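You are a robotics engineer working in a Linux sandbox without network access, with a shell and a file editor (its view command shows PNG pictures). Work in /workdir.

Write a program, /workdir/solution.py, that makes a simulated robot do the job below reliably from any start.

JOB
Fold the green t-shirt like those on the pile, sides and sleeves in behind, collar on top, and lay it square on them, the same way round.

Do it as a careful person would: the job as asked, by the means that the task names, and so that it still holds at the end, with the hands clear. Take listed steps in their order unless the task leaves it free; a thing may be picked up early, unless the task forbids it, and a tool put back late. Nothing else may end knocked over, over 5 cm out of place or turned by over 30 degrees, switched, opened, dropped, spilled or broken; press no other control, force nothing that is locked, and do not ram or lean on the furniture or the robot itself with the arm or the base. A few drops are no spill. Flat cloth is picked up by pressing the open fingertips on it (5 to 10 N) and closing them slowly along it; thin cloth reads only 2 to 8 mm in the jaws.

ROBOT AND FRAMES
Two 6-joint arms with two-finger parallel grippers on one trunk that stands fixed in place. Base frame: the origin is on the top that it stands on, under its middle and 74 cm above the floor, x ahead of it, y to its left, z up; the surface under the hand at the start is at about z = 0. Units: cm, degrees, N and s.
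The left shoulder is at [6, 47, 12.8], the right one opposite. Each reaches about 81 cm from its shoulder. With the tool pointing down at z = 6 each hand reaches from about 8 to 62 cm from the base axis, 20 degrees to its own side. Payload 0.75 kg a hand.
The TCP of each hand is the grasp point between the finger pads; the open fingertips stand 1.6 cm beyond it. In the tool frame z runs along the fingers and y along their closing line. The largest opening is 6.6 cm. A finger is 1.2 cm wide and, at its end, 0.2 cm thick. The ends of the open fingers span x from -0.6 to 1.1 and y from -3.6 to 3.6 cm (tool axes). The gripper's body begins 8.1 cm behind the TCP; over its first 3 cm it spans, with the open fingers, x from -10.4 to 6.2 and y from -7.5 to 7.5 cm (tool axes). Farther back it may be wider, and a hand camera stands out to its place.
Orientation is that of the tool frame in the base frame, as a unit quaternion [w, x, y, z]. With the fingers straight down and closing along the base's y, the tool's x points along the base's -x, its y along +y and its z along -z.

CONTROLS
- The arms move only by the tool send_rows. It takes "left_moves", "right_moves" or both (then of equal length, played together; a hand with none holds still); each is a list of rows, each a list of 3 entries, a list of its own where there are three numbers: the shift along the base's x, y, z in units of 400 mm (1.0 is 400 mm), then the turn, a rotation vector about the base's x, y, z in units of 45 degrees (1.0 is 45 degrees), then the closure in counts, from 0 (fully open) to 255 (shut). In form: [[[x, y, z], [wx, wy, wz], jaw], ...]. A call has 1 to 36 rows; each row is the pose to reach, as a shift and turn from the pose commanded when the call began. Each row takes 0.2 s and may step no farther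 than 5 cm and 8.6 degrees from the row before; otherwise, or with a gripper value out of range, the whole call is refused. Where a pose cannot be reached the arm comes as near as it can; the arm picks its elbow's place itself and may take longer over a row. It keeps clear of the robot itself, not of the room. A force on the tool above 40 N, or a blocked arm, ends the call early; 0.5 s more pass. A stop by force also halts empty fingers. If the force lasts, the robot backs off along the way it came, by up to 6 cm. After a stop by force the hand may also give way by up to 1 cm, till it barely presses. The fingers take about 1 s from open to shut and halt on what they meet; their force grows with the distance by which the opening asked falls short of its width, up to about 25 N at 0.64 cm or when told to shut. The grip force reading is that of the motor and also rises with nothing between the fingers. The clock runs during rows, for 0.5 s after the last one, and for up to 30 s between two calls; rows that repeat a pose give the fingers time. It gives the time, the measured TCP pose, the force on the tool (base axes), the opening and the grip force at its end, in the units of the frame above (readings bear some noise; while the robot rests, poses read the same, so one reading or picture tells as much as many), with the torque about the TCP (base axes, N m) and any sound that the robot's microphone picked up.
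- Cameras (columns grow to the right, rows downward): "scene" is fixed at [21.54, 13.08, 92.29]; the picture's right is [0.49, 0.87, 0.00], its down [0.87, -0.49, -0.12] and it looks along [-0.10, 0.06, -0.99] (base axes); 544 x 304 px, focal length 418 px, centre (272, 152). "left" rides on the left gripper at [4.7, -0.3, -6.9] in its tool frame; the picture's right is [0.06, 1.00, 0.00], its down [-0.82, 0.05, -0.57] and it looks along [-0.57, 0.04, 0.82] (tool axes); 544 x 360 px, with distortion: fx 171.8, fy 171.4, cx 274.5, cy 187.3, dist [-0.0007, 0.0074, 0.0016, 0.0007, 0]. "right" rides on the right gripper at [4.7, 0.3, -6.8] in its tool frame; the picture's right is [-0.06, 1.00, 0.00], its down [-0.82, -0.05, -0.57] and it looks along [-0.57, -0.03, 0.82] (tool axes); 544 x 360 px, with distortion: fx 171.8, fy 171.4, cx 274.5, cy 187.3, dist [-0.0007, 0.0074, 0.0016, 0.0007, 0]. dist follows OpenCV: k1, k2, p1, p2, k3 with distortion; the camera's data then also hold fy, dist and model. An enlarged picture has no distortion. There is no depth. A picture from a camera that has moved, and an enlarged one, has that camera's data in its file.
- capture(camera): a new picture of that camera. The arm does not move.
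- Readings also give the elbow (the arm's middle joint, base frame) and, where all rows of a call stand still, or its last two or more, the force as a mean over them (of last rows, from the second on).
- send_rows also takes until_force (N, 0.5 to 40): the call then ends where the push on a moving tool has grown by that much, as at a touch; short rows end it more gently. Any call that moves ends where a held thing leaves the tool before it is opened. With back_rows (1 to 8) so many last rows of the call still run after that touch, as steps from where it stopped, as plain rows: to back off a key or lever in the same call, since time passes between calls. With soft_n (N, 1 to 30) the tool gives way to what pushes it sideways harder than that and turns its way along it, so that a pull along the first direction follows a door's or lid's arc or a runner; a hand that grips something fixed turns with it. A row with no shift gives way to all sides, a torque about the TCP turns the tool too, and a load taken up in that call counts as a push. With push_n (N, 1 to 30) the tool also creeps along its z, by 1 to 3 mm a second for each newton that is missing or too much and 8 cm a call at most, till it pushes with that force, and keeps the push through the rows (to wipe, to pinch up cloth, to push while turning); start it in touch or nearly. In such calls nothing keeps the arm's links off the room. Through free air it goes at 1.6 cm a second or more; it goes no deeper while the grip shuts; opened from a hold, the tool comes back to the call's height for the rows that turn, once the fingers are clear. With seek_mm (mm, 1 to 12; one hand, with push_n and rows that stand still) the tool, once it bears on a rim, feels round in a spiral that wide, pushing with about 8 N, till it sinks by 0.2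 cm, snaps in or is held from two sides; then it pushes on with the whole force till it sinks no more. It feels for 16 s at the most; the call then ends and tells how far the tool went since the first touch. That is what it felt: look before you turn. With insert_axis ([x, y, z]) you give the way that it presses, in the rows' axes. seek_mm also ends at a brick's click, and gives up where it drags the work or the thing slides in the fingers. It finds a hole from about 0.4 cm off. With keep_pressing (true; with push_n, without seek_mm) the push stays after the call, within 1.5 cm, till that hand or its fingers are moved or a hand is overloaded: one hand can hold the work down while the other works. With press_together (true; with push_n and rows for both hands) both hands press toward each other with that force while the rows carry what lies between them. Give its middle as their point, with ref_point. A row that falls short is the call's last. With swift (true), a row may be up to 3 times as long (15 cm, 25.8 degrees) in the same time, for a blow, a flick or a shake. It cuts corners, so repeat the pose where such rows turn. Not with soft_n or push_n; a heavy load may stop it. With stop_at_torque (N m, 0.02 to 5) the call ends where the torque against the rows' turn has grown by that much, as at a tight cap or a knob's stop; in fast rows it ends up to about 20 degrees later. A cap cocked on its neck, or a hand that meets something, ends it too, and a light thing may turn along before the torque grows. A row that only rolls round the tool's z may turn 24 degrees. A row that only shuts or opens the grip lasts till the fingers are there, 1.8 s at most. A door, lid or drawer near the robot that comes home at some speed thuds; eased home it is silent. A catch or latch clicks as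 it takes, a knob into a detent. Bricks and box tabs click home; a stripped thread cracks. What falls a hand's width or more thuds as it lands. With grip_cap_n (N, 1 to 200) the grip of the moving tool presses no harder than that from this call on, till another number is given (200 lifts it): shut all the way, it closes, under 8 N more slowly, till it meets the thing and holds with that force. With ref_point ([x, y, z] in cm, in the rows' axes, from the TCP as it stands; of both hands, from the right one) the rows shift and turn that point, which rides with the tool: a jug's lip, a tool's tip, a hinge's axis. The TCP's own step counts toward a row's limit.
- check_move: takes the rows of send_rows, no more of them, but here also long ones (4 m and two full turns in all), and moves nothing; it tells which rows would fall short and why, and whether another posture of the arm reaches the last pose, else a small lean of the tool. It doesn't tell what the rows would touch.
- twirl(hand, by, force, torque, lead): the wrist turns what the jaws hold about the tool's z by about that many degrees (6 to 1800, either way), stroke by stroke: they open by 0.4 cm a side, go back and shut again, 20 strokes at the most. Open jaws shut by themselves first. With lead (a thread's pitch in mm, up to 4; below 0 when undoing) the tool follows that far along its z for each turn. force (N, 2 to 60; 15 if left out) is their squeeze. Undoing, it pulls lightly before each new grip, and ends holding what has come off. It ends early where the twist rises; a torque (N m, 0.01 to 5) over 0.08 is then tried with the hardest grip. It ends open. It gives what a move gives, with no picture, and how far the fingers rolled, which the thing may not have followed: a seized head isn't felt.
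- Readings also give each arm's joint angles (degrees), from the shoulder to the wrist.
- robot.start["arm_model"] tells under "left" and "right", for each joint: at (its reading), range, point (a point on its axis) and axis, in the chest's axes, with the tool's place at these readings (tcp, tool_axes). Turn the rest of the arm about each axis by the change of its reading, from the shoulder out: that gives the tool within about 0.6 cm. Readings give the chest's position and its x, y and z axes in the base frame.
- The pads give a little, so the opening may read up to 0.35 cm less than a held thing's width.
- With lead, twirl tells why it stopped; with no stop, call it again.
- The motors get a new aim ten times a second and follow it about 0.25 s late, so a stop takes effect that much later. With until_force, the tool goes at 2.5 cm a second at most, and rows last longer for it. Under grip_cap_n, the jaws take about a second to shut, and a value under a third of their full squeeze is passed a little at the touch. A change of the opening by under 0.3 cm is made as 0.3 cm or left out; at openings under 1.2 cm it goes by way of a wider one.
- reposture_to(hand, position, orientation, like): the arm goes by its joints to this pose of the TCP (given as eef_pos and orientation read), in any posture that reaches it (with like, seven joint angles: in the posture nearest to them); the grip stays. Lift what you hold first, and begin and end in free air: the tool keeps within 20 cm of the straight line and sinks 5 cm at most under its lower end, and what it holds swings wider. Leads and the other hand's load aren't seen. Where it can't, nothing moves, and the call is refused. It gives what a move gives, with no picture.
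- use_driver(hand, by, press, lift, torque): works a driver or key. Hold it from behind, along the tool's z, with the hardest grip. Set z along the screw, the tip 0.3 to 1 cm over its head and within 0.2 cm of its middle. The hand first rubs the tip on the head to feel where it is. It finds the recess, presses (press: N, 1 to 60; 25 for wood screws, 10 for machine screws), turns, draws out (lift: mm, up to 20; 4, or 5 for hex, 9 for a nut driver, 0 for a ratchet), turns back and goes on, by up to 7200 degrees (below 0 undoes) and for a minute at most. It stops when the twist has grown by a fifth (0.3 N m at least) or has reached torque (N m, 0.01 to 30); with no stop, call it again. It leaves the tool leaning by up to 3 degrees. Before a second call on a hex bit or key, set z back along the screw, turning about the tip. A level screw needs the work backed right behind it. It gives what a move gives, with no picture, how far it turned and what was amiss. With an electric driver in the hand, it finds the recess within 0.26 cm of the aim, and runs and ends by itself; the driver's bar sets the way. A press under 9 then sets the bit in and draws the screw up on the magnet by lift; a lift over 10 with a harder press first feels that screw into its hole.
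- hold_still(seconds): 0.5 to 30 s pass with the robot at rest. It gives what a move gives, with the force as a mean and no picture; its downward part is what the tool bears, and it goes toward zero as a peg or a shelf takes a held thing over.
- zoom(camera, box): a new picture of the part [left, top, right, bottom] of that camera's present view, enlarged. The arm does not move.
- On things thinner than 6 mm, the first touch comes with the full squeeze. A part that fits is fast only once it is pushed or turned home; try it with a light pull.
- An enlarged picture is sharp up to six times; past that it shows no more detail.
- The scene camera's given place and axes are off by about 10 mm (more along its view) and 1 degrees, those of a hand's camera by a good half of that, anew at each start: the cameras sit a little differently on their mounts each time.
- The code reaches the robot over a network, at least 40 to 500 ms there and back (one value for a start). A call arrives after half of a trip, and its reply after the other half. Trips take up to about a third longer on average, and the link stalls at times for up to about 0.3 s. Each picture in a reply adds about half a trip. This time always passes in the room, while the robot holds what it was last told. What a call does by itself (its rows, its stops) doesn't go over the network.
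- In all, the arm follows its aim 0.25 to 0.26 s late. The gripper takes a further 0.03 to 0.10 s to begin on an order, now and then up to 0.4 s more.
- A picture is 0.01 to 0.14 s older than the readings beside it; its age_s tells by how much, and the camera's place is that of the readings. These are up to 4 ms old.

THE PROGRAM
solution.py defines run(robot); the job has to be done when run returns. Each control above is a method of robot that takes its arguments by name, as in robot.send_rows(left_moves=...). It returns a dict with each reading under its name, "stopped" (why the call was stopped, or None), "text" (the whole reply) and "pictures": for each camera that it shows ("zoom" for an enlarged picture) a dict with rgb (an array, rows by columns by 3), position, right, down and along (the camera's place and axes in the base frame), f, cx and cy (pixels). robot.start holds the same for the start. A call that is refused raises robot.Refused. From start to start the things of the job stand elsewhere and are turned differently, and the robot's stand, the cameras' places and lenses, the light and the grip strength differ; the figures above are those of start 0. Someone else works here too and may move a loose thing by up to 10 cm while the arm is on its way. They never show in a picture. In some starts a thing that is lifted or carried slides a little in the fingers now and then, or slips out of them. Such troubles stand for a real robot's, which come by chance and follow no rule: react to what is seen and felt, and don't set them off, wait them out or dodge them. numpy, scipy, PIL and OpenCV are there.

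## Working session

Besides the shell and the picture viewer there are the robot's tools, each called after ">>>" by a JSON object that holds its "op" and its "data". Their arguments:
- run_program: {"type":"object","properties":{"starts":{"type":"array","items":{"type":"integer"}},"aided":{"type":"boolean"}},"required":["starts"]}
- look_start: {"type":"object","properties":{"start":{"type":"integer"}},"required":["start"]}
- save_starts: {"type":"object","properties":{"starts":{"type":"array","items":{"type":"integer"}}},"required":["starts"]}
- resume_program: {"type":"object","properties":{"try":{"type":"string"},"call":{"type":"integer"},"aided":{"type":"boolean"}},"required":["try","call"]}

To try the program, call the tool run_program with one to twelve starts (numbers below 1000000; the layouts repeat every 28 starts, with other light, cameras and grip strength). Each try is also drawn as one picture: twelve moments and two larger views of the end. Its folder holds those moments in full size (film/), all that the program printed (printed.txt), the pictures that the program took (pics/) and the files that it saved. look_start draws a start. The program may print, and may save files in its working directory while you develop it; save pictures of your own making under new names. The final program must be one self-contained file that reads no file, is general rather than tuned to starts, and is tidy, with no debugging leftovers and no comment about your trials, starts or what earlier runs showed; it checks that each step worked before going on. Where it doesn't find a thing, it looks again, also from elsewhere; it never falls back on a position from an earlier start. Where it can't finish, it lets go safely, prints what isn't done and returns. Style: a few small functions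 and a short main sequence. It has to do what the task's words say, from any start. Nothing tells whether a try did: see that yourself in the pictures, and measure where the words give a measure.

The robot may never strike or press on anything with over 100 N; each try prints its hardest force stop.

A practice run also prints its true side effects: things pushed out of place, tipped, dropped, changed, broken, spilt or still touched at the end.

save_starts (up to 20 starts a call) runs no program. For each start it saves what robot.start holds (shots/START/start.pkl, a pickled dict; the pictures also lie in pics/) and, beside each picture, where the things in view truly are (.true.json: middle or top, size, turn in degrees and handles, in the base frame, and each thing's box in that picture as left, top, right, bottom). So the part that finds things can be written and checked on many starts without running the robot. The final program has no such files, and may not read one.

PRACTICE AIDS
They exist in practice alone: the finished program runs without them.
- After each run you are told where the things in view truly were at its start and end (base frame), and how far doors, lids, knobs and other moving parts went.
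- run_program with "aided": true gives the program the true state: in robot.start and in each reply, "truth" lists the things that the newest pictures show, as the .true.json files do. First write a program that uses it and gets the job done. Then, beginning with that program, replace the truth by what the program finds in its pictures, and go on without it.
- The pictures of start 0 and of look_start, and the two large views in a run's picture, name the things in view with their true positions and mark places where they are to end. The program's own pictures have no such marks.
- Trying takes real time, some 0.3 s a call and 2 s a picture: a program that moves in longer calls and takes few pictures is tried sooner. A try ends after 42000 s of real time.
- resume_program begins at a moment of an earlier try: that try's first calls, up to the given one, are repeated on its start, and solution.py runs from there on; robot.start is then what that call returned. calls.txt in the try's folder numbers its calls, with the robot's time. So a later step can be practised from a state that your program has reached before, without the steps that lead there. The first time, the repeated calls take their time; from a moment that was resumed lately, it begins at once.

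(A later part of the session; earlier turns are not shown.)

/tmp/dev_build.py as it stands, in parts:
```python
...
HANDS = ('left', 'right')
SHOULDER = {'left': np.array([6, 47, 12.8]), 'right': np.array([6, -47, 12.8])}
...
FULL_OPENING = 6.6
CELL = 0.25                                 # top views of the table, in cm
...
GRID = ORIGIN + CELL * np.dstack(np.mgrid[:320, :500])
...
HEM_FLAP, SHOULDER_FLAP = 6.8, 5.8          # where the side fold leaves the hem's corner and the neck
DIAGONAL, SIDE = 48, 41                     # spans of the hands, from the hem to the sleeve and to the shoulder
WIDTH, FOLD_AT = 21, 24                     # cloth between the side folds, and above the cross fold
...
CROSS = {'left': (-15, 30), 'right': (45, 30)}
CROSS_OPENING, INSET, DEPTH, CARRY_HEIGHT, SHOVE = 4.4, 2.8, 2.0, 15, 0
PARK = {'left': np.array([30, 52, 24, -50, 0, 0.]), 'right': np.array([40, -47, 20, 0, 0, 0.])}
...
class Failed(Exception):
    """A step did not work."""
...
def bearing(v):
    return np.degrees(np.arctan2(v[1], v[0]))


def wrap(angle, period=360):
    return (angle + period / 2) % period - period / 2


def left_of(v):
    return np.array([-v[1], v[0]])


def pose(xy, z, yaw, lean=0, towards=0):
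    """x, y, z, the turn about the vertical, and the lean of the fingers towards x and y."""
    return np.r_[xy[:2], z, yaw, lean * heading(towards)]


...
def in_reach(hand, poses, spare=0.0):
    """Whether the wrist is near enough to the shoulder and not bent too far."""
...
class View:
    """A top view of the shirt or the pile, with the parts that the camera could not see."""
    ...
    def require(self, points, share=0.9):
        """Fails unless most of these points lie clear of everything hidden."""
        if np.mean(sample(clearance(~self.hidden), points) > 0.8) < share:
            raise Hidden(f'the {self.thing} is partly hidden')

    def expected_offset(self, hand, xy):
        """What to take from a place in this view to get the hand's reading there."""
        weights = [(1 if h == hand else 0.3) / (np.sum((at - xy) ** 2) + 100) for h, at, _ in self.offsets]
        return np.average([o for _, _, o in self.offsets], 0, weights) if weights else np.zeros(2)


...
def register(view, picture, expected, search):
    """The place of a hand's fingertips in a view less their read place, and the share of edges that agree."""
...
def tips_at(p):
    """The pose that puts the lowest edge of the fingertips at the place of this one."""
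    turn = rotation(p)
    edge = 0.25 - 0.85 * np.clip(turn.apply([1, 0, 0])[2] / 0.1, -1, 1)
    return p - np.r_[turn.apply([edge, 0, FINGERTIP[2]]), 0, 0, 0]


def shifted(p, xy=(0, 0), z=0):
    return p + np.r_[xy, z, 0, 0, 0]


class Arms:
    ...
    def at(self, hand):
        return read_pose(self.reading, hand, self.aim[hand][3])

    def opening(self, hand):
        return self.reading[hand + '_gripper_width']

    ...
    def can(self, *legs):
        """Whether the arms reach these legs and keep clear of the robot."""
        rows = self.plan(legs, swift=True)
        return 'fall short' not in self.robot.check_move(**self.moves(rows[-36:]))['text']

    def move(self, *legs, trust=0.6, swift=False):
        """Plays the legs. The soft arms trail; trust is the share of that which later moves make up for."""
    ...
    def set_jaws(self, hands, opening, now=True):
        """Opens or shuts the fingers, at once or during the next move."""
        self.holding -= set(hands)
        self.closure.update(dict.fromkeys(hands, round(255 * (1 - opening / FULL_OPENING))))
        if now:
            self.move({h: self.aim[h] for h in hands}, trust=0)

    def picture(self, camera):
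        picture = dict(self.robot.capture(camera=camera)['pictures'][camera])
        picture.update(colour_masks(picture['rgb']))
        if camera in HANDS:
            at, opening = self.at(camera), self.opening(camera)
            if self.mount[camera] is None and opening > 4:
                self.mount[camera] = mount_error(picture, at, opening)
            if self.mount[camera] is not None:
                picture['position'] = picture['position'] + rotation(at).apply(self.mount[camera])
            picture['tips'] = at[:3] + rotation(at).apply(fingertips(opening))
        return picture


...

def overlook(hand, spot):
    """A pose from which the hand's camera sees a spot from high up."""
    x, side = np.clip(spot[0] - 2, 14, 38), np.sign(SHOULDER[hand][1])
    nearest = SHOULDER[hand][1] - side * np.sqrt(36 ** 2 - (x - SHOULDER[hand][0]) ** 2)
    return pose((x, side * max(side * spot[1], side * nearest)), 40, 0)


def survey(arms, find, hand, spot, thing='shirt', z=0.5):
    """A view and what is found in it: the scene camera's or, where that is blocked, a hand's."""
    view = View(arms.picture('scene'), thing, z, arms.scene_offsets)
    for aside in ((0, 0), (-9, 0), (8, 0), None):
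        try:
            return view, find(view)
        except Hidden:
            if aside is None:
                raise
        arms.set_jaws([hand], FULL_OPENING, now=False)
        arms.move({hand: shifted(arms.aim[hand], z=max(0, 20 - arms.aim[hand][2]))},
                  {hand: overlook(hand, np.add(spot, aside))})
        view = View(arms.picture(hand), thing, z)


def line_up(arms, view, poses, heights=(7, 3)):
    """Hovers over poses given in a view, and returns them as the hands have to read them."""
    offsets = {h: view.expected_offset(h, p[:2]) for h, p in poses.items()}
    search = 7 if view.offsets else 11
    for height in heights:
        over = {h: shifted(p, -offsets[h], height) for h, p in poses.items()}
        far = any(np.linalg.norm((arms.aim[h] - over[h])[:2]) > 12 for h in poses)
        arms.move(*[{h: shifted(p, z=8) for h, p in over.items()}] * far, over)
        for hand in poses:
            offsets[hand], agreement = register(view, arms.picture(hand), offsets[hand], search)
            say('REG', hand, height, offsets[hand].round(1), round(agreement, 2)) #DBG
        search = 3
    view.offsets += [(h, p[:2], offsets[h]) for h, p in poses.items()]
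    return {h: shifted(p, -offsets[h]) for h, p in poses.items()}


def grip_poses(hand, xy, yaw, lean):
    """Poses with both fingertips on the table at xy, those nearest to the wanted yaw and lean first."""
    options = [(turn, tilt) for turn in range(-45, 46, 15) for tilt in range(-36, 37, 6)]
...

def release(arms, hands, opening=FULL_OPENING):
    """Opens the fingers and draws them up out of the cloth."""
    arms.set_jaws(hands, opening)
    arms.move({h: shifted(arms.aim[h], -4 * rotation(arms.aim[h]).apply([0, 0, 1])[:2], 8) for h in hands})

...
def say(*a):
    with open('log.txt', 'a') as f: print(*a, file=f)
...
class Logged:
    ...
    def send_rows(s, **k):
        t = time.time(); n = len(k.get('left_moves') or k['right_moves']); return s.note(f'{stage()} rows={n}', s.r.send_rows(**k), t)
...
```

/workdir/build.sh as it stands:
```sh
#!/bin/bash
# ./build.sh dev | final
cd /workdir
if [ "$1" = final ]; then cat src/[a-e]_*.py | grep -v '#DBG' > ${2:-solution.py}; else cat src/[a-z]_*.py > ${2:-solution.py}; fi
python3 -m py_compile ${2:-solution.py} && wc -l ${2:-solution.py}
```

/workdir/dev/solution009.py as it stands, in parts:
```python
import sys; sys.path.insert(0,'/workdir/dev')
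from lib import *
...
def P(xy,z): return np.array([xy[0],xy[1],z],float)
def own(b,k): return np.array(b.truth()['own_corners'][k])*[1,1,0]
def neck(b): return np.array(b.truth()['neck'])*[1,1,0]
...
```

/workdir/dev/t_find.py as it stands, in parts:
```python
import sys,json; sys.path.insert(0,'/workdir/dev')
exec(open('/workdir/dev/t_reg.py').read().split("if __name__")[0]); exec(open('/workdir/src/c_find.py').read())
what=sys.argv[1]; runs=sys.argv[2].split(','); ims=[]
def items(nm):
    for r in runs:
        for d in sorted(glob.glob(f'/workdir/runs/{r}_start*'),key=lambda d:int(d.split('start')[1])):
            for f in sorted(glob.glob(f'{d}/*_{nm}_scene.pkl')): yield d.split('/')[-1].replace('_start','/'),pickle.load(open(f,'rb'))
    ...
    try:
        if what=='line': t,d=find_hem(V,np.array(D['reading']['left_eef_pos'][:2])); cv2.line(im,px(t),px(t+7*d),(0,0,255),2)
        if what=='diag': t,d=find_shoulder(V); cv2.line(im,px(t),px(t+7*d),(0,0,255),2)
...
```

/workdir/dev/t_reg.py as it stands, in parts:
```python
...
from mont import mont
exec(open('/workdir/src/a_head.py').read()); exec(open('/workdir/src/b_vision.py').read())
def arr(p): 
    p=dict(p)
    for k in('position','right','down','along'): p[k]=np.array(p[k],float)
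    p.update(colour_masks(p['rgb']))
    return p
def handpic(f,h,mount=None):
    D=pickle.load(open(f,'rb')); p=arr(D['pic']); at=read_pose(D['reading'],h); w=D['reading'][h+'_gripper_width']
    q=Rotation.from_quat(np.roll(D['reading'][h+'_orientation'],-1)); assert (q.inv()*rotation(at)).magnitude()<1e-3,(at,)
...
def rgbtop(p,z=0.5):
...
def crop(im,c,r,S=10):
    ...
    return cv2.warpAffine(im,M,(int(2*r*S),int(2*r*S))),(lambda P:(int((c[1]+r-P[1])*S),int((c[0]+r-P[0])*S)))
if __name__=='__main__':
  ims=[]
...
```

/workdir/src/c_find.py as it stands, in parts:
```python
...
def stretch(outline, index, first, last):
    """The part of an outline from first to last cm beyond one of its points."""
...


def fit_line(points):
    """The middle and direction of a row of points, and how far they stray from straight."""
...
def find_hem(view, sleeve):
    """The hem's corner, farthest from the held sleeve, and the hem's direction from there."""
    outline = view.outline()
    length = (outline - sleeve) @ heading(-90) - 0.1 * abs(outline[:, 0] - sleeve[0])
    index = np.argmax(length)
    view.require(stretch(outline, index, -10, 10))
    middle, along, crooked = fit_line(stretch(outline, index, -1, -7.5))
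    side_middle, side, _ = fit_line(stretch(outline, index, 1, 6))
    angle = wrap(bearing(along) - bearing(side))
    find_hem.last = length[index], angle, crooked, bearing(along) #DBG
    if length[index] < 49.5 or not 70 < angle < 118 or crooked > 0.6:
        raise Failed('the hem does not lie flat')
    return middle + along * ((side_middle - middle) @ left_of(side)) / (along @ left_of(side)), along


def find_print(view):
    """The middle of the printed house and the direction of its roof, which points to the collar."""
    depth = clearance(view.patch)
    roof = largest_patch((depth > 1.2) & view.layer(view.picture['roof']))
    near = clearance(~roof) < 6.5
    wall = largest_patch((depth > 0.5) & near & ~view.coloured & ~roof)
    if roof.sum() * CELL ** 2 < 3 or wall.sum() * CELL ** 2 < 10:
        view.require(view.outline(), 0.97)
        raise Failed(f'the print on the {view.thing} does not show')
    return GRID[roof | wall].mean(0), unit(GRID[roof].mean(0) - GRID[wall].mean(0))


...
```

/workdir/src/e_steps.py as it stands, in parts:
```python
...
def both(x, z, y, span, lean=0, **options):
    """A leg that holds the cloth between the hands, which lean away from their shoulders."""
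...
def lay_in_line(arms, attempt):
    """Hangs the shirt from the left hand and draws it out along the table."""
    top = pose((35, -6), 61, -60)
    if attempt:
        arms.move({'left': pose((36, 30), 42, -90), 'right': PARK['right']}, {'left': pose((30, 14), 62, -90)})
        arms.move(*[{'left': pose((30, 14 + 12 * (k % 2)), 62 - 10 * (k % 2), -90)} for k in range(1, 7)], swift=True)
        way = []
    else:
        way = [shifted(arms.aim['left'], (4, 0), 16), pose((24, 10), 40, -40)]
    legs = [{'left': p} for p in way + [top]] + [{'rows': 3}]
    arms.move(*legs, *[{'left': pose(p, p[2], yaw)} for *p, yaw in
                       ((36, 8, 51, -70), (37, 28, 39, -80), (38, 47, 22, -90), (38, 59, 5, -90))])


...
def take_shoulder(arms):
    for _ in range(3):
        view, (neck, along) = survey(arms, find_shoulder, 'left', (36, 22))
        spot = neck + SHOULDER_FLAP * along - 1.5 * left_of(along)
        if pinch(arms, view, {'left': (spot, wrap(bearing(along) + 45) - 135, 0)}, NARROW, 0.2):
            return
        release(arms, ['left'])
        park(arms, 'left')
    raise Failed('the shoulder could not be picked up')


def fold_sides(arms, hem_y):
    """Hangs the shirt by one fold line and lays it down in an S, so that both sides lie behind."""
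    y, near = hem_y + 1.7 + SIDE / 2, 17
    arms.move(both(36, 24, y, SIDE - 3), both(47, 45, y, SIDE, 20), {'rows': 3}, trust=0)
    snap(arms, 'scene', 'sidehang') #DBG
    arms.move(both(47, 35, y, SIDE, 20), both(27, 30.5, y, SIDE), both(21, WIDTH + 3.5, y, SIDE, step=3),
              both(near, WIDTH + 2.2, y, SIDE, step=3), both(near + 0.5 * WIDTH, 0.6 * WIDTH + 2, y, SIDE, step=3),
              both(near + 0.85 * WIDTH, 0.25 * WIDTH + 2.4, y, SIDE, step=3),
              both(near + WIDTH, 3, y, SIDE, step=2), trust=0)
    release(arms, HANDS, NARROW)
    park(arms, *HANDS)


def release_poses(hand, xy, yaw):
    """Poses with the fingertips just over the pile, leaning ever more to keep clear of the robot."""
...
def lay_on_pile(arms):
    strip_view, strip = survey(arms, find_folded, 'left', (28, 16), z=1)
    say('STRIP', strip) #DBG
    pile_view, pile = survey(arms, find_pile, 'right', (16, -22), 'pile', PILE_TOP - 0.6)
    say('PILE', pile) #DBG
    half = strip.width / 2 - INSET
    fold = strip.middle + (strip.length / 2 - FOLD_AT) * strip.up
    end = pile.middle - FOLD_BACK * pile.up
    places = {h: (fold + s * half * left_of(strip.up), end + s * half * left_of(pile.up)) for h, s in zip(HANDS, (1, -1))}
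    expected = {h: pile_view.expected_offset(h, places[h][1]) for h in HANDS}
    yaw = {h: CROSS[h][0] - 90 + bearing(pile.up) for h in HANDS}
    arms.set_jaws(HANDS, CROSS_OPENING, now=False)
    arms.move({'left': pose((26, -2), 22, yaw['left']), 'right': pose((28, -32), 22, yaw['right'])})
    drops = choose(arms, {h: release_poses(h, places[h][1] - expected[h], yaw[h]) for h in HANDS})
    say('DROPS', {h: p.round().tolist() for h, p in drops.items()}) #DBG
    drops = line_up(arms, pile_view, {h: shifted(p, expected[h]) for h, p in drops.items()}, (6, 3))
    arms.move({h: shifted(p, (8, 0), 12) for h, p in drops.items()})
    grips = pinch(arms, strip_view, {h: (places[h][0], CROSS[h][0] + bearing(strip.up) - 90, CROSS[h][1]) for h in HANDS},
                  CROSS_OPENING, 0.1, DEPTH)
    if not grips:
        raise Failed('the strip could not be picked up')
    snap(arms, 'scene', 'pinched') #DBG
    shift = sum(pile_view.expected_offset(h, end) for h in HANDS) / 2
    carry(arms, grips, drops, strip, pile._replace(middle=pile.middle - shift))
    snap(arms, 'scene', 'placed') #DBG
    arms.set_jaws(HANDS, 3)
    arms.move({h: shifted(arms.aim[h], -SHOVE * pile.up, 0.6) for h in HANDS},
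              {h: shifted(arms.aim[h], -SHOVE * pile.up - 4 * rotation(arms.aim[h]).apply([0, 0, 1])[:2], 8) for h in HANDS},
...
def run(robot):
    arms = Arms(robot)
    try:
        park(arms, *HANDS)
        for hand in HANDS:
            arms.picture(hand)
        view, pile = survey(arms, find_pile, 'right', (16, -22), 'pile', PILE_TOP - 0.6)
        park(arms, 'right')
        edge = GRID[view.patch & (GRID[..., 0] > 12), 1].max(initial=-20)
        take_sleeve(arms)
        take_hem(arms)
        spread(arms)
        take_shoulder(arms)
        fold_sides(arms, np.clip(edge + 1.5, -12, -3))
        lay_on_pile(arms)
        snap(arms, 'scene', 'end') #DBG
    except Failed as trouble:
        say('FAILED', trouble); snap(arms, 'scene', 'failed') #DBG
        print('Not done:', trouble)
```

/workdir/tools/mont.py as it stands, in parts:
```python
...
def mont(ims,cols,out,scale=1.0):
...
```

View /workdir/view/a.png

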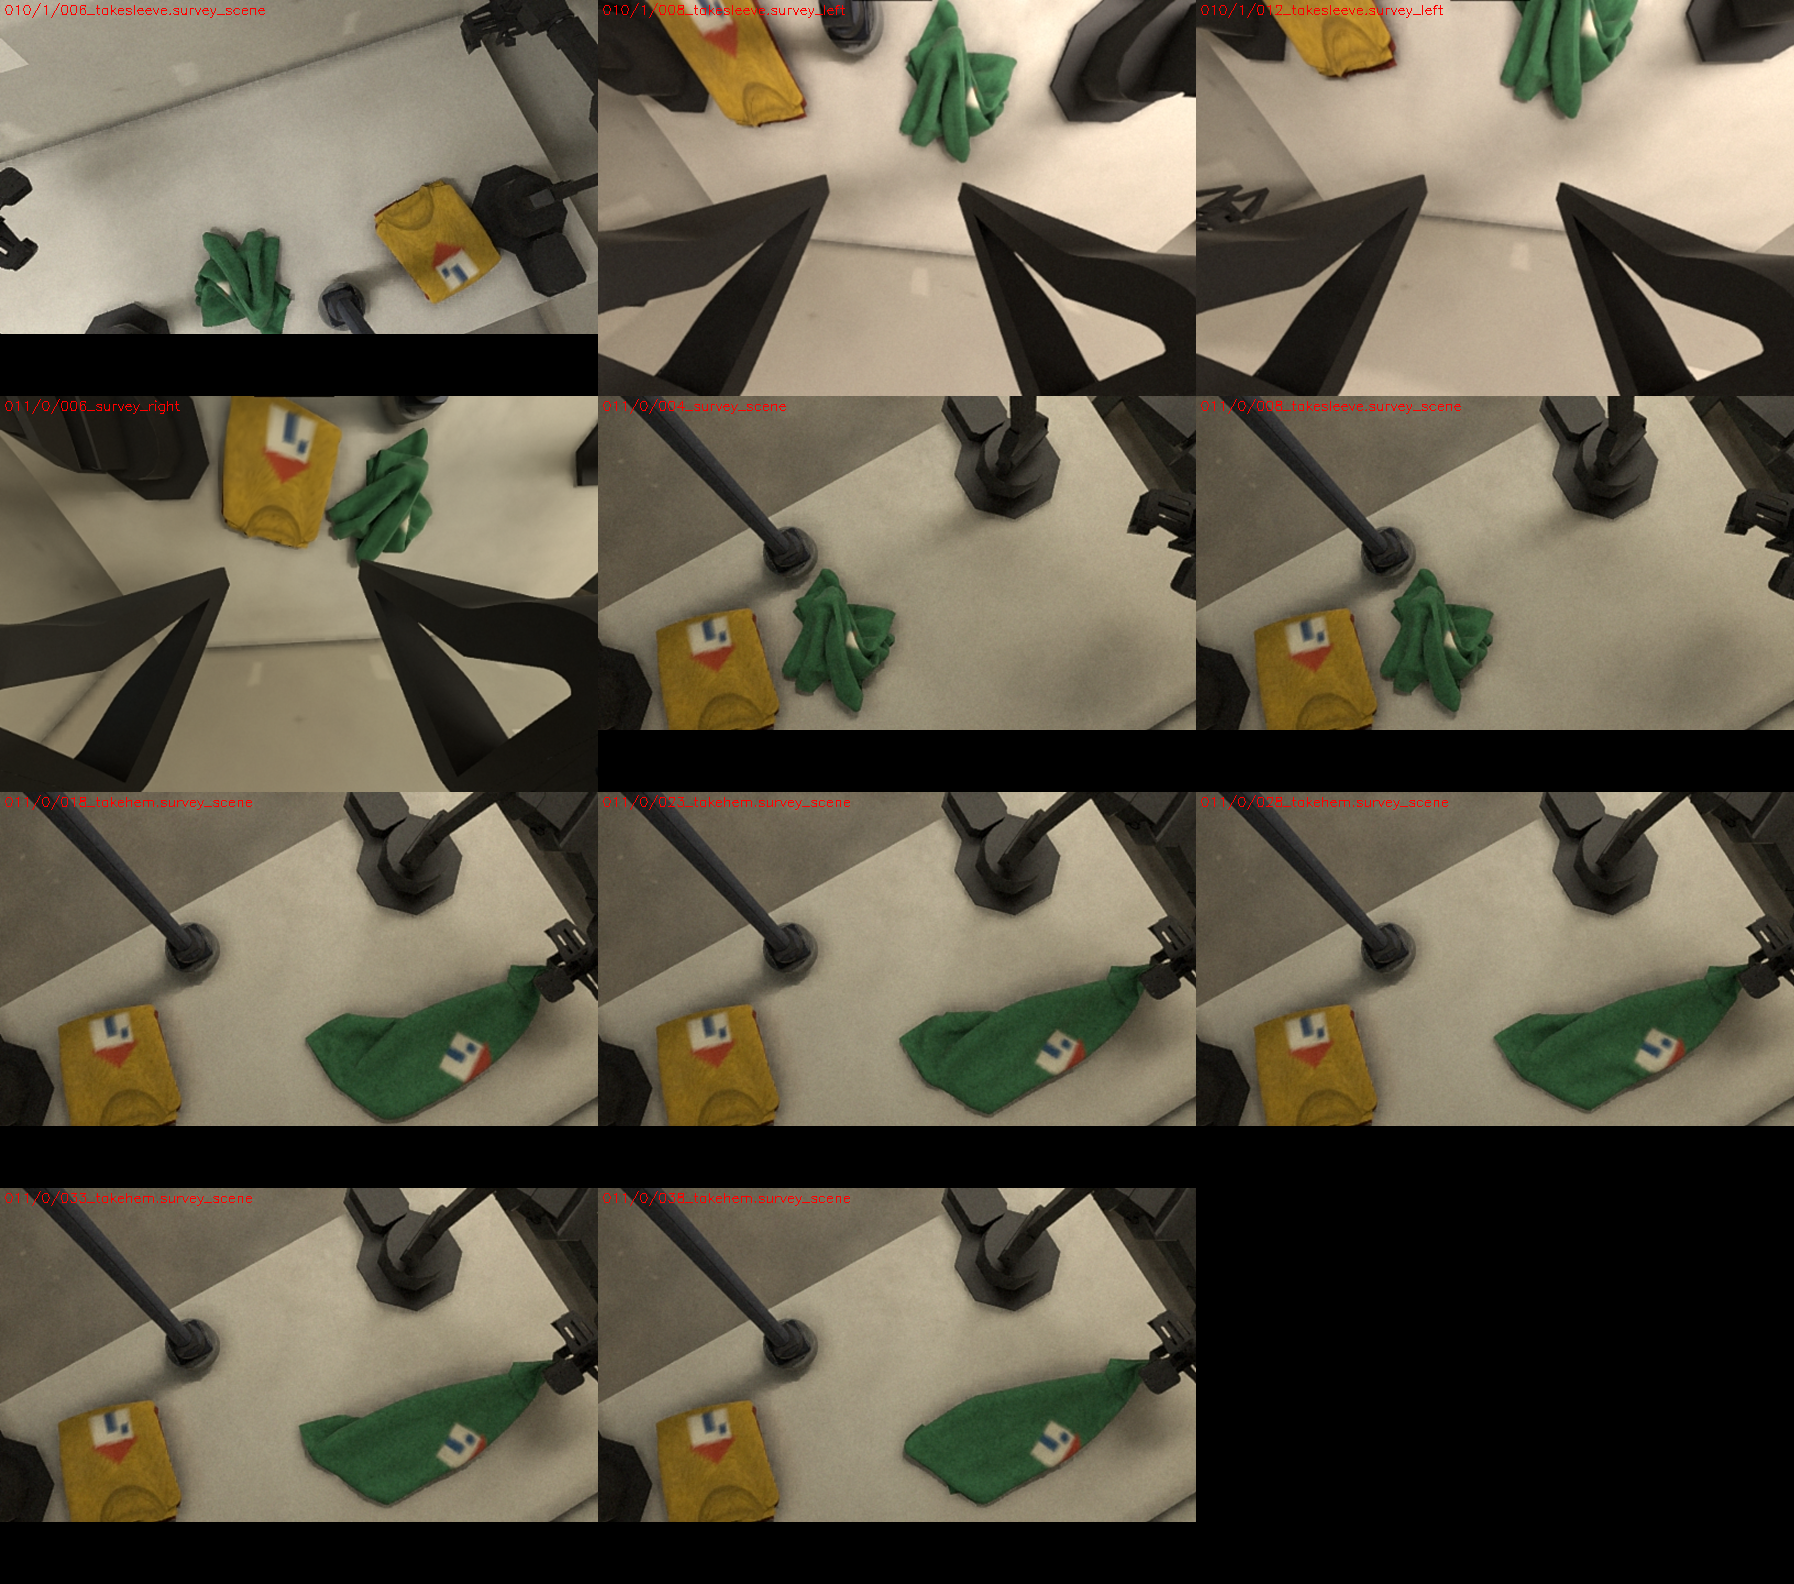

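```bash
cd /workdir; cat > dev/t_hem.py <<'E'
import sys,json; sys.path.insert(0,'/workdir/dev')
exec(open('/workdir/dev/t_reg.py').read().split("if __name__")[0]); exec(open('/workdir/src/c_find.py').read())
ims=[]
for r in sys.argv[1].split(','):
  for d in sorted(glob.glob(f'/workdir/runs/{r}_start*'),key=lambda d:int(d.split('start')[1])):
    for f in sorted(glob.glob(f'{d}/*_line_scene.pkl')+glob.glob(f'{d}/*_takehem.survey_*.pkl')):
        D=pickle.load(open(f,'rb')); cam=f[:-4].split('_')[-1]
        p=arr(D['pic']) if cam=='scene' else handpic(f,cam,np.zeros(3))[0]
        V=View(p); im,px=crop(rgbtop(p),(34,22),24,6.4); find_hem.last=(); msg=''
        g=[t for t in D['truth'] or [] if 'green' in t['name']]
        try: t,a=find_hem(V,np.array(D['reading']['left_eef_pos'][:2])); cv2.line(im,px(t),px(t+7*a),(0,0,255),2)
        except Failed as e: msg=str(e)[4:]
        if g and g[0].get('own_corners'):
            for k,c in enumerate(g[0]['own_corners'][:3]): cv2.putText(im,'ABS'[k],px(c),0,.4,(0,255,255),1)
        cv2.putText(im,f"{d.split('/')[-1].replace('_start','/')}#{D['n']} {msg}",(5,16),0,.45,(0,0,255),1); cv2.putText(im,' '.join('%.1f'%x for x in find_hem.last),(5,34),0,.45,(255,0,0),1); ims.append(im)
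mont(ims,6,'/workdir/view/a.png')
E
python3 - <<'E'
s=open('/workdir/src/c_find.py').read()
a=s.index("    length = (outline - sleeve)"); b=s.index("def find_print")
s=s[:a]+'''    length = np.linalg.norm(outline - sleeve, axis=1)
    index = np.argmax(length)
    view.require(stretch(outline, index, -10, 10))
    middle, along, crooked = fit_line(stretch(outline, index, -1, -8))
    side_middle, side, _ = fit_line(stretch(outline, index, 1, 5))
    angle = wrap(bearing(along) - bearing(side))
    find_hem.last = length[index], angle, crooked, bearing(along) #DBG
    if length[index] < 47 or not 68 < angle < min(118, 100 + 4 * (length[index] - 47)) or crooked > 0.6:
        raise Failed('the hem does not lie flat')
    return middle + along * ((side_middle - middle) @ left_of(side)) / (along @ left_of(side)), along


'''+s[b:]
open('/workdir/src/c_find.py','w').write(s)
E
python3 dev/t_hem.py 008,009,011
```

```text
(no output)
```

View /workdir/view/a.png

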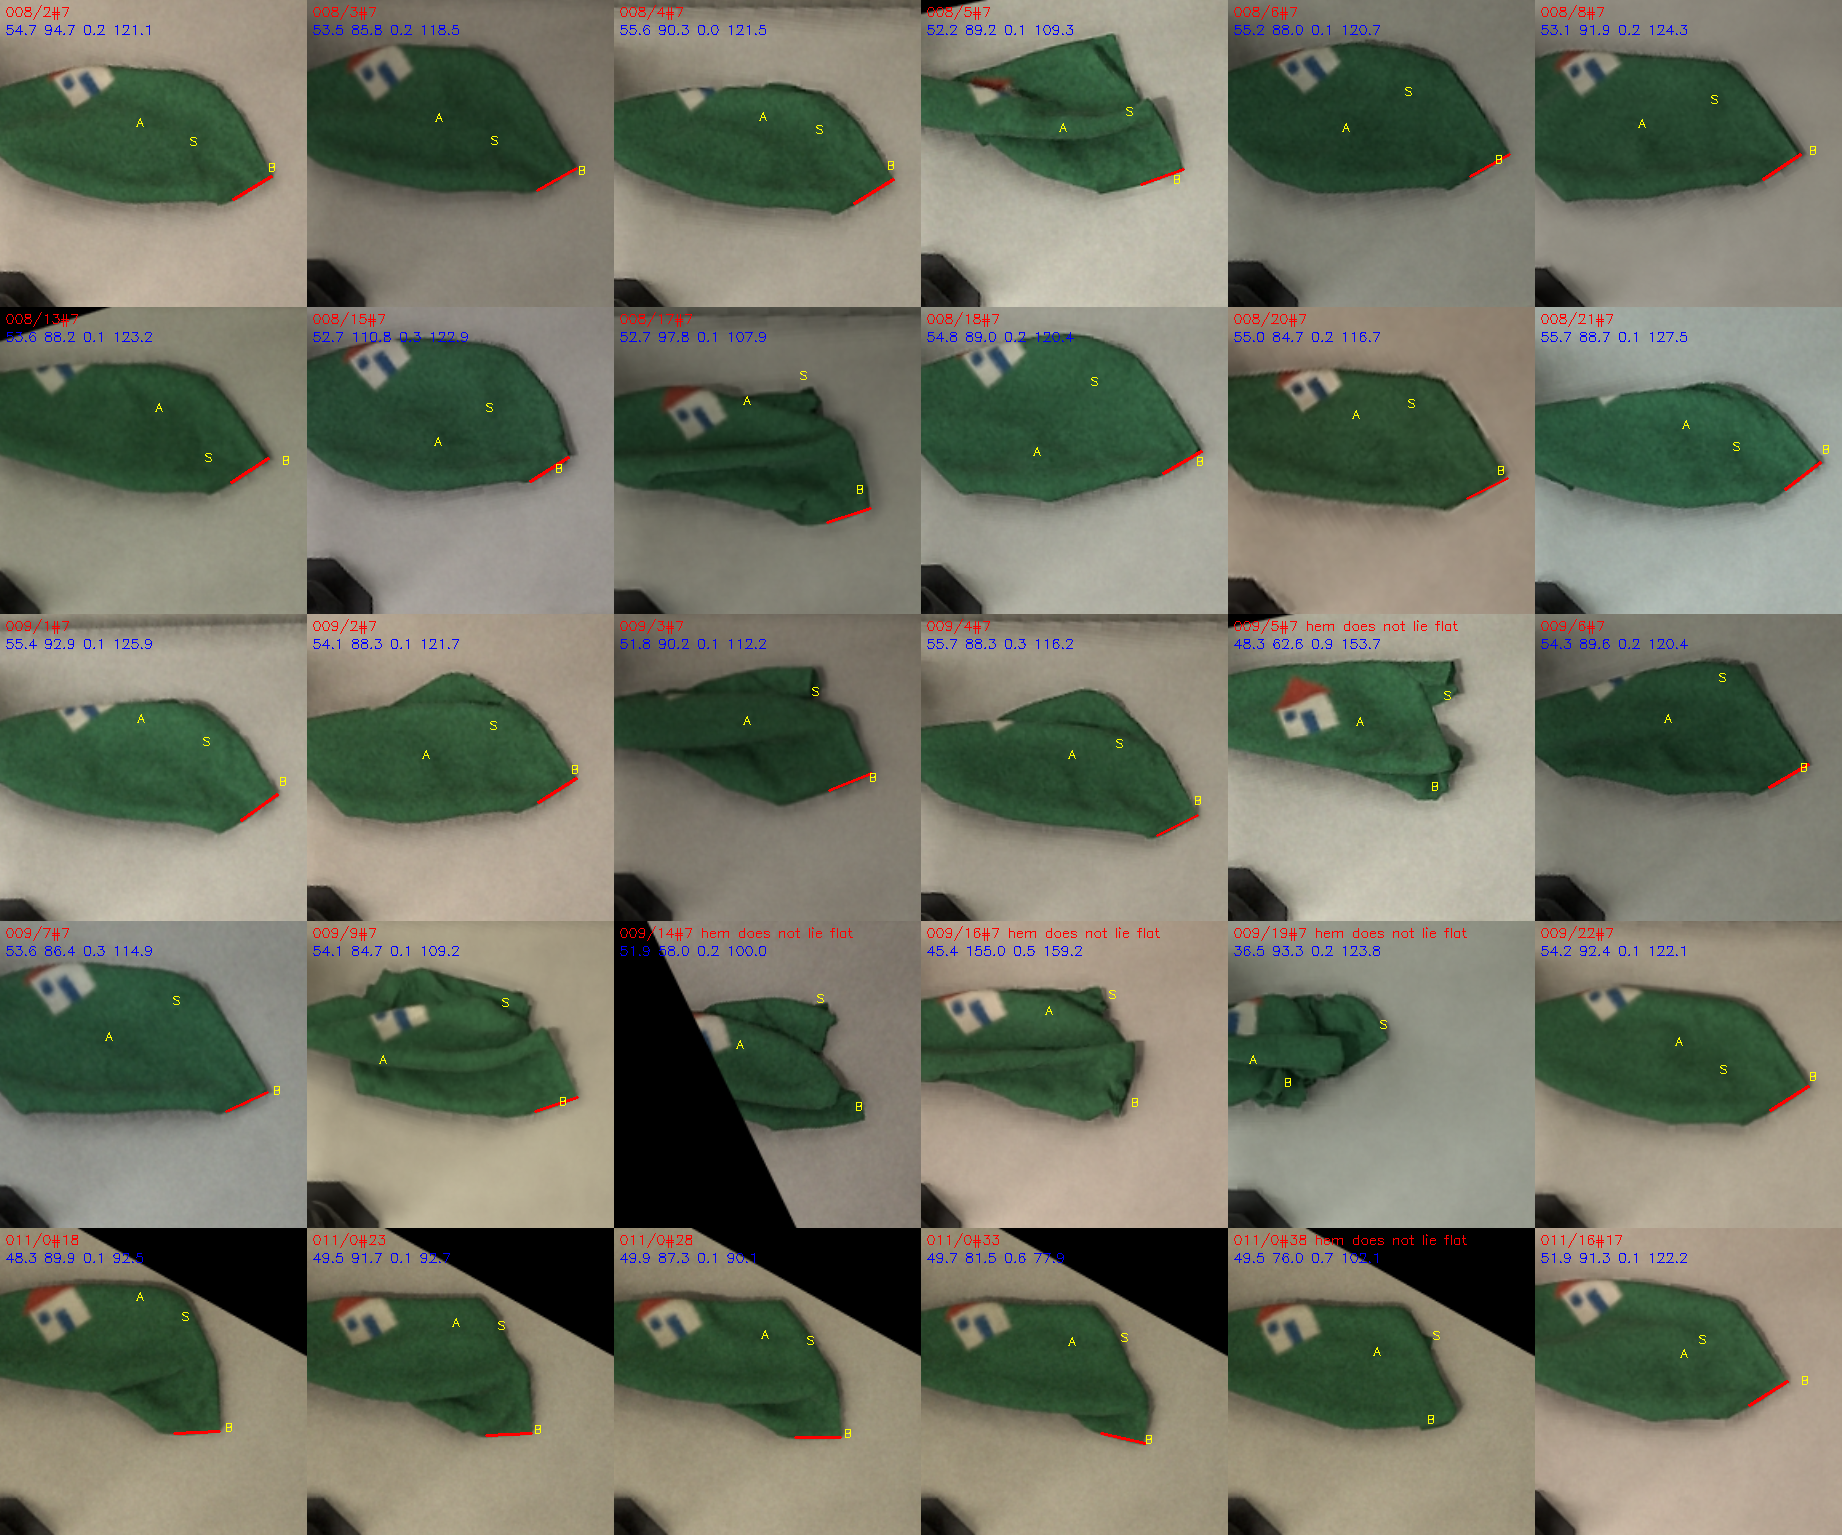

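```bash
cd /workdir; python3 - <<'E'
s=open('src/c_find.py').read().replace("or crooked > 0.6:\n        raise Failed('the hem","or crooked > 0.5:\n        raise Failed('the hem")
open('src/c_find.py','w').write(s)
s=open('src/d_motion.py').read()
s=s.replace('''    def picture(self, camera):''','''    def press_and_shut(self, hands, force):
        """Presses the fingertips straight down and shuts them."""
        moves = self.moves([{h: self.aim[h] for h in hands}] * 8)
        for rows in moves.values():
            rows[-1][2] = 255
        self.reading = self.robot.send_rows(**moves, push_n=force, insert_axis=[0, 0, -1])
        self.closure.update(dict.fromkeys(hands, 255))
        self.aim.update({h: self.at(h) for h in hands})

    def picture(self, camera):''')
a=s.index("def overlook"); b=s.index("def release(")
s=s[:a]+'''def overlook(hand, spot):
    """A pose from which the hand's camera sees a spot from high up."""
    x, side = np.clip(spot[0] - 4, 4, 36), np.sign(SHOULDER[hand][1])
    nearest = abs(SHOULDER[hand][1]) - np.sqrt(36 ** 2 - (x - SHOULDER[hand][0]) ** 2)
    return pose((x, side * max(side * spot[1], nearest, 15)), 40, 0)


def survey(arms, find, hand, spot, thing='shirt', z=0.5):
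    """A view and what is found in it: the scene camera's or, where that is blocked, a hand's."""
    view = View(arms.picture('scene'), thing, z, arms.scene_offsets)
    for aside in (0, -7, 7):
        try:
            return view, find(view)
        except Hidden:
            seen = GRID[view.patch]
            spot = seen.mean(0) if len(seen) * CELL ** 2 > 150 else spot
        arms.set_jaws([hand], FULL_OPENING, now=False)
        arms.move({hand: shifted(arms.aim[hand], z=max(0, 20 - arms.aim[hand][2]))},
                  {hand: overlook(hand, np.add(spot, (aside, 0)))})
        view = View(arms.picture(hand), thing, z)
    return view, find(view)


def choose(arms, options):
    """For each hand the first of its poses that it can come down to, next to the hand before it."""
    chosen = {}
    for hand, poses in options.items():
        for p in poses:
            trial = {**chosen, hand: p}
            if arms.can(*[{h: shifted(q, z=z) for h, q in trial.items()} for z in (7, -1.2)]):
                chosen = trial
                break
        else:
            raise Failed(f'the {hand} hand cannot get there')
    return chosen


def line_up(arms, view, places, options):
    """Hovers over places in a view and returns the poses that meet them; options(hand, xy) gives those that do."""
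    offsets = {h: view.expected_offset(h, xy) for h, xy in places.items()}
    for height, search in ((7, 7 if view.offsets else 11), (3, 3)):
        poses = choose(arms, {h: options(h, xy - offsets[h]) for h, xy in places.items()})
        far = any(np.linalg.norm((arms.aim[h] - p)[:2]) > 12 for h, p in poses.items())
        arms.move(*[{h: shifted(p, z=z) for h, p in poses.items()} for z in [height + 8] * far + [height]])
        for hand in places:
            offset, agreement = register(view, arms.picture(hand), offsets[hand], search)
            poses[hand], offsets[hand] = shifted(poses[hand], offsets[hand] - offset), offset
            say('REG', hand, height, offset.round(1), round(agreement, 2)) #DBG
    view.offsets += [(h, xy, offsets[h]) for h, xy in places.items()]
    return poses


def grip_poses(hand, xy, yaw, lean):
    """Poses with both fingertips on the table at xy, those nearest to the wanted yaw and lean first."""
    options = [(turn, tilt) for turn in range(-60, 61, 15) for tilt in range(-30, 49, 6)]
    for turn, tilt in sorted(options, key=lambda o: 1.2 * abs(o[0]) + abs(o[1] - lean)):
        p = tips_at(pose(xy, 0, yaw + turn, tilt, yaw + turn))
        if in_reach(hand, np.array([shifted(p, z=-1), shifted(p, z=3)]), spare=0.7).all():
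            yield p


def pinch(arms, view, grips, opening, thickness, force=6, above=1.0):
    """Picks the cloth up at places in a view; grips gives each hand's place, yaw and lean."""
    arms.set_jaws(grips, opening, now=False)
    poses = line_up(arms, view, {h: grip[0] for h, grip in grips.items()},
                    lambda hand, xy: grip_poses(hand, xy, *grips[hand][1:]))
    arms.move({'step': 1, **{h: shifted(p, z=above) for h, p in poses.items()}})
    arms.press_and_shut(grips, force)
    say('GRASP', {h: (p.round(1).tolist(), (arms.at(h) - p)[:3].round(1).tolist(), arms.opening(h)) for h, p in poses.items()}) #DBG
    if min(map(arms.opening, grips)) < thickness:
        return None
    arms.holding |= set(grips)
    return poses


'''+s[b:]
open('src/d_motion.py','w').write(s)
s=open('src/e_steps.py').read()
a=s.index("    expected = {h: pile_view"); b=s.index("    if not grips:")
s=s[:a]+'''    yaw = {h: CROSS[h][0] - 90 + bearing(pile.up) for h in HANDS}
    arms.set_jaws(HANDS, CROSS_OPENING, now=False)
    arms.move({'left': pose((26, -2), 22, yaw['left']), 'right': pose((28, -32), 22, yaw['right'])})
    drops = line_up(arms, pile_view, {h: places[h][1] for h in HANDS}, lambda hand, xy: release_poses(hand, xy, yaw[hand]))
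    say('DROPS', {h: p.round().tolist() for h, p in drops.items()}) #DBG
    arms.move({h: shifted(p, (8, 0), 12) for h, p in drops.items()})
    grips = pinch(arms, strip_view, {h: (places[h][0], CROSS[h][0] + bearing(strip.up) - 90, CROSS[h][1]) for h in HANDS},
                  CROSS_OPENING, 0.1, FORCE, above=1.5)
'''+s[b:]
s=s.replace('''    top = pose((35, -6), 61, -60)
''','''    twist = (0, 30, -30, 55, 0)[attempt] + LINE_TWIST
    top = pose((35, -6), 61, -60 + twist)
''').replace("((36, 8, 51, -70), (37, 28, 39, -80), (38, 47, 22, -90)","((36, 8, 51, twist - 70), (37, 28, 39, twist - 80), (38, 47, 22, twist / 2 - 90)")
s=s.replace("y, near = hem_y + 1.7 + SIDE / 2, 17","y, near = hem_y + 1.7 + SIDE / 2, 15.5").replace("both(27, 30.5, y, SIDE), both(21, WIDTH","both(26, 30.5, y, SIDE), both(19.5, WIDTH")
s=s.replace("fold_sides(arms, np.clip(edge + 1.5, -12, -3))","fold_sides(arms, np.clip(edge - view.expected_offset('right', pile.middle)[1] + 1.5, -12, -3))")
s=s.replace("'left', (36, 22))","'left', (34, 15))")
open('src/e_steps.py','w').write(s)
h=open('src/a_head.py').read().replace("CROSS_OPENING, INSET, DEPTH, CARRY_HEIGHT, SHOVE = 4.4, 2.8, 2.0, 15, 0","CROSS_OPENING, INSET, FORCE, CARRY_HEIGHT, SHOVE, LINE_TWIST = 4.4, 2.8, 6, 15, 0, 0").replace("DIAGONAL, SIDE = 48, 41 ","DIAGONAL, SIDE = 48, 43 ")
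open('src/a_head.py','w').write(h)
E
cat > src/y_variants.py <<'E'

ALONG = dict(CROSS={'left': (-15, 30), 'right': (45, 30)}, INSET=2.8)
ACROSS = dict(CROSS={'left': (90, -18), 'right': (90, 30)}, INSET=2.2)
VARIANTS = {
    1: dict(ALONG, CARRY_HEIGHT=11, SIDE=42),
    2: dict(ALONG, CARRY_HEIGHT=22, FORCE=12),
    3: dict(ACROSS, CARRY_HEIGHT=11),
    4: dict(ACROSS, CARRY_HEIGHT=22, SIDE=42, INSET=1.2),
    5: dict(ALONG, CARRY_HEIGHT=15, SHOVE=2, LINE_TWIST=20),
    6: dict(ACROSS, CARRY_HEIGHT=15, INSET=1.2, FORCE=12, LINE_TWIST=20),
    7: dict(ALONG, CARRY_HEIGHT=15, CROSS_OPENING=6.6, INSET=3.3),
    9: dict(ACROSS, CARRY_HEIGHT=15, SIDE=42, CROSS_OPENING=6.6, INSET=2.3),
    12: dict(ALONG, CARRY_HEIGHT=22, INSET=2.0, SHOVE=2),
    25: dict(ACROSS, CARRY_HEIGHT=11, INSET=1.2),
    23: dict(ALONG, CARRY_HEIGHT=11, SIDE=44, FORCE=12, INSET=2.0, LINE_TWIST=20),
    22: dict(ACROSS, CARRY_HEIGHT=22, SIDE=44, FORCE=12, LINE_TWIST=20),
}
E
./build.sh dev; ./build.sh dev /tmp/dev_build.py; python3 dev/dry.py 2,4,6,9,12,25,23 | tail; grep "GRASP\|DROPS\|FAILED" /tmp/dry/log.txt | tail -12 | cut -c1-250
```

```text
821 solution.py
821 /tmp/dev_build.py
2 sim time 113
4 sim time 114
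6 sim time 113
9 sim time 113
12 sim time 113
25 sim time 112
23 sim time 111
DROPS {'left': [8.0, -16.0, 7.0, -88.0, 0.0, -20.0], 'right': [12.0, -29.0, 7.0, -28.0, 0.0, 0.0]}
GRASP {'left': ([18.9, 11.7, 1.9, -16.2, 28.8, -8.4], [0.0, 0.0, 1.5], 0.7), 'right': ([32.4, 11.6, 1.9, 43.8, 21.7, 20.7], [0.0, 0.0, 1.5], 0.7)}
GRASP {'left': ([1.9, 10.7, 1.6, 15.1, 0.0, 0.0], [0.0, 0.0, 1.0], 0.7)}
GRASP {'right': ([30.4, 10.7, 1.9, 31.7, 20.4, 12.6], [0.0, 0.0, 1.0], 0.7)}
GRASP {'left': ([49.3, 23.6, 1.6, -156.3, 0.0, 0.0], [0.0, 0.0, 1.0], 0.7)}
DROPS {'left': [-7.0, -15.0, 7.0, -4.0, 0.0, -20.0], 'right': [-9.0, -31.0, 7.0, -4.0, 0.0, 0.0]}
GRASP {'left': ([17.9, 11.7, 1.7, 88.8, -0.4, -18.0], [0.0, 0.0, 1.5], 0.7), 'right': ([33.1, 11.6, 1.9, 88.8, 0.7, 30.0], [0.0, 0.0, 1.5], 0.7)}
GRASP {'left': ([8.5, 8.5, 1.6, 4.3, 0.0, 0.0], [0.0, 0.0, 1.0], 0.7)}
GRASP {'right': ([30.4, 10.7, 1.9, 31.7, 20.4, 12.6], [0.0, 0.0, 1.0], 0.7)}
GRASP {'left': ([49.3, 23.6, 1.6, -156.3, 0.0, 0.0], [0.0, 0.0, 1.0], 0.7)}
DROPS {'left': [10.0, -21.0, 7.0, -76.0, 1.0, -30.0], 'right': [17.0, -33.0, 7.0, -16.0, 0.0, 0.0]}
GRASP {'left': ([18.9, 11.7, 1.9, -16.2, 28.8, -8.4], [0.0, 0.0, 1.5], 0.7), 'right': ([32.4, 11.6, 1.9, 43.8, 21.7, 20.7], [0.0, 0.0, 1.5], 0.7)}
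```

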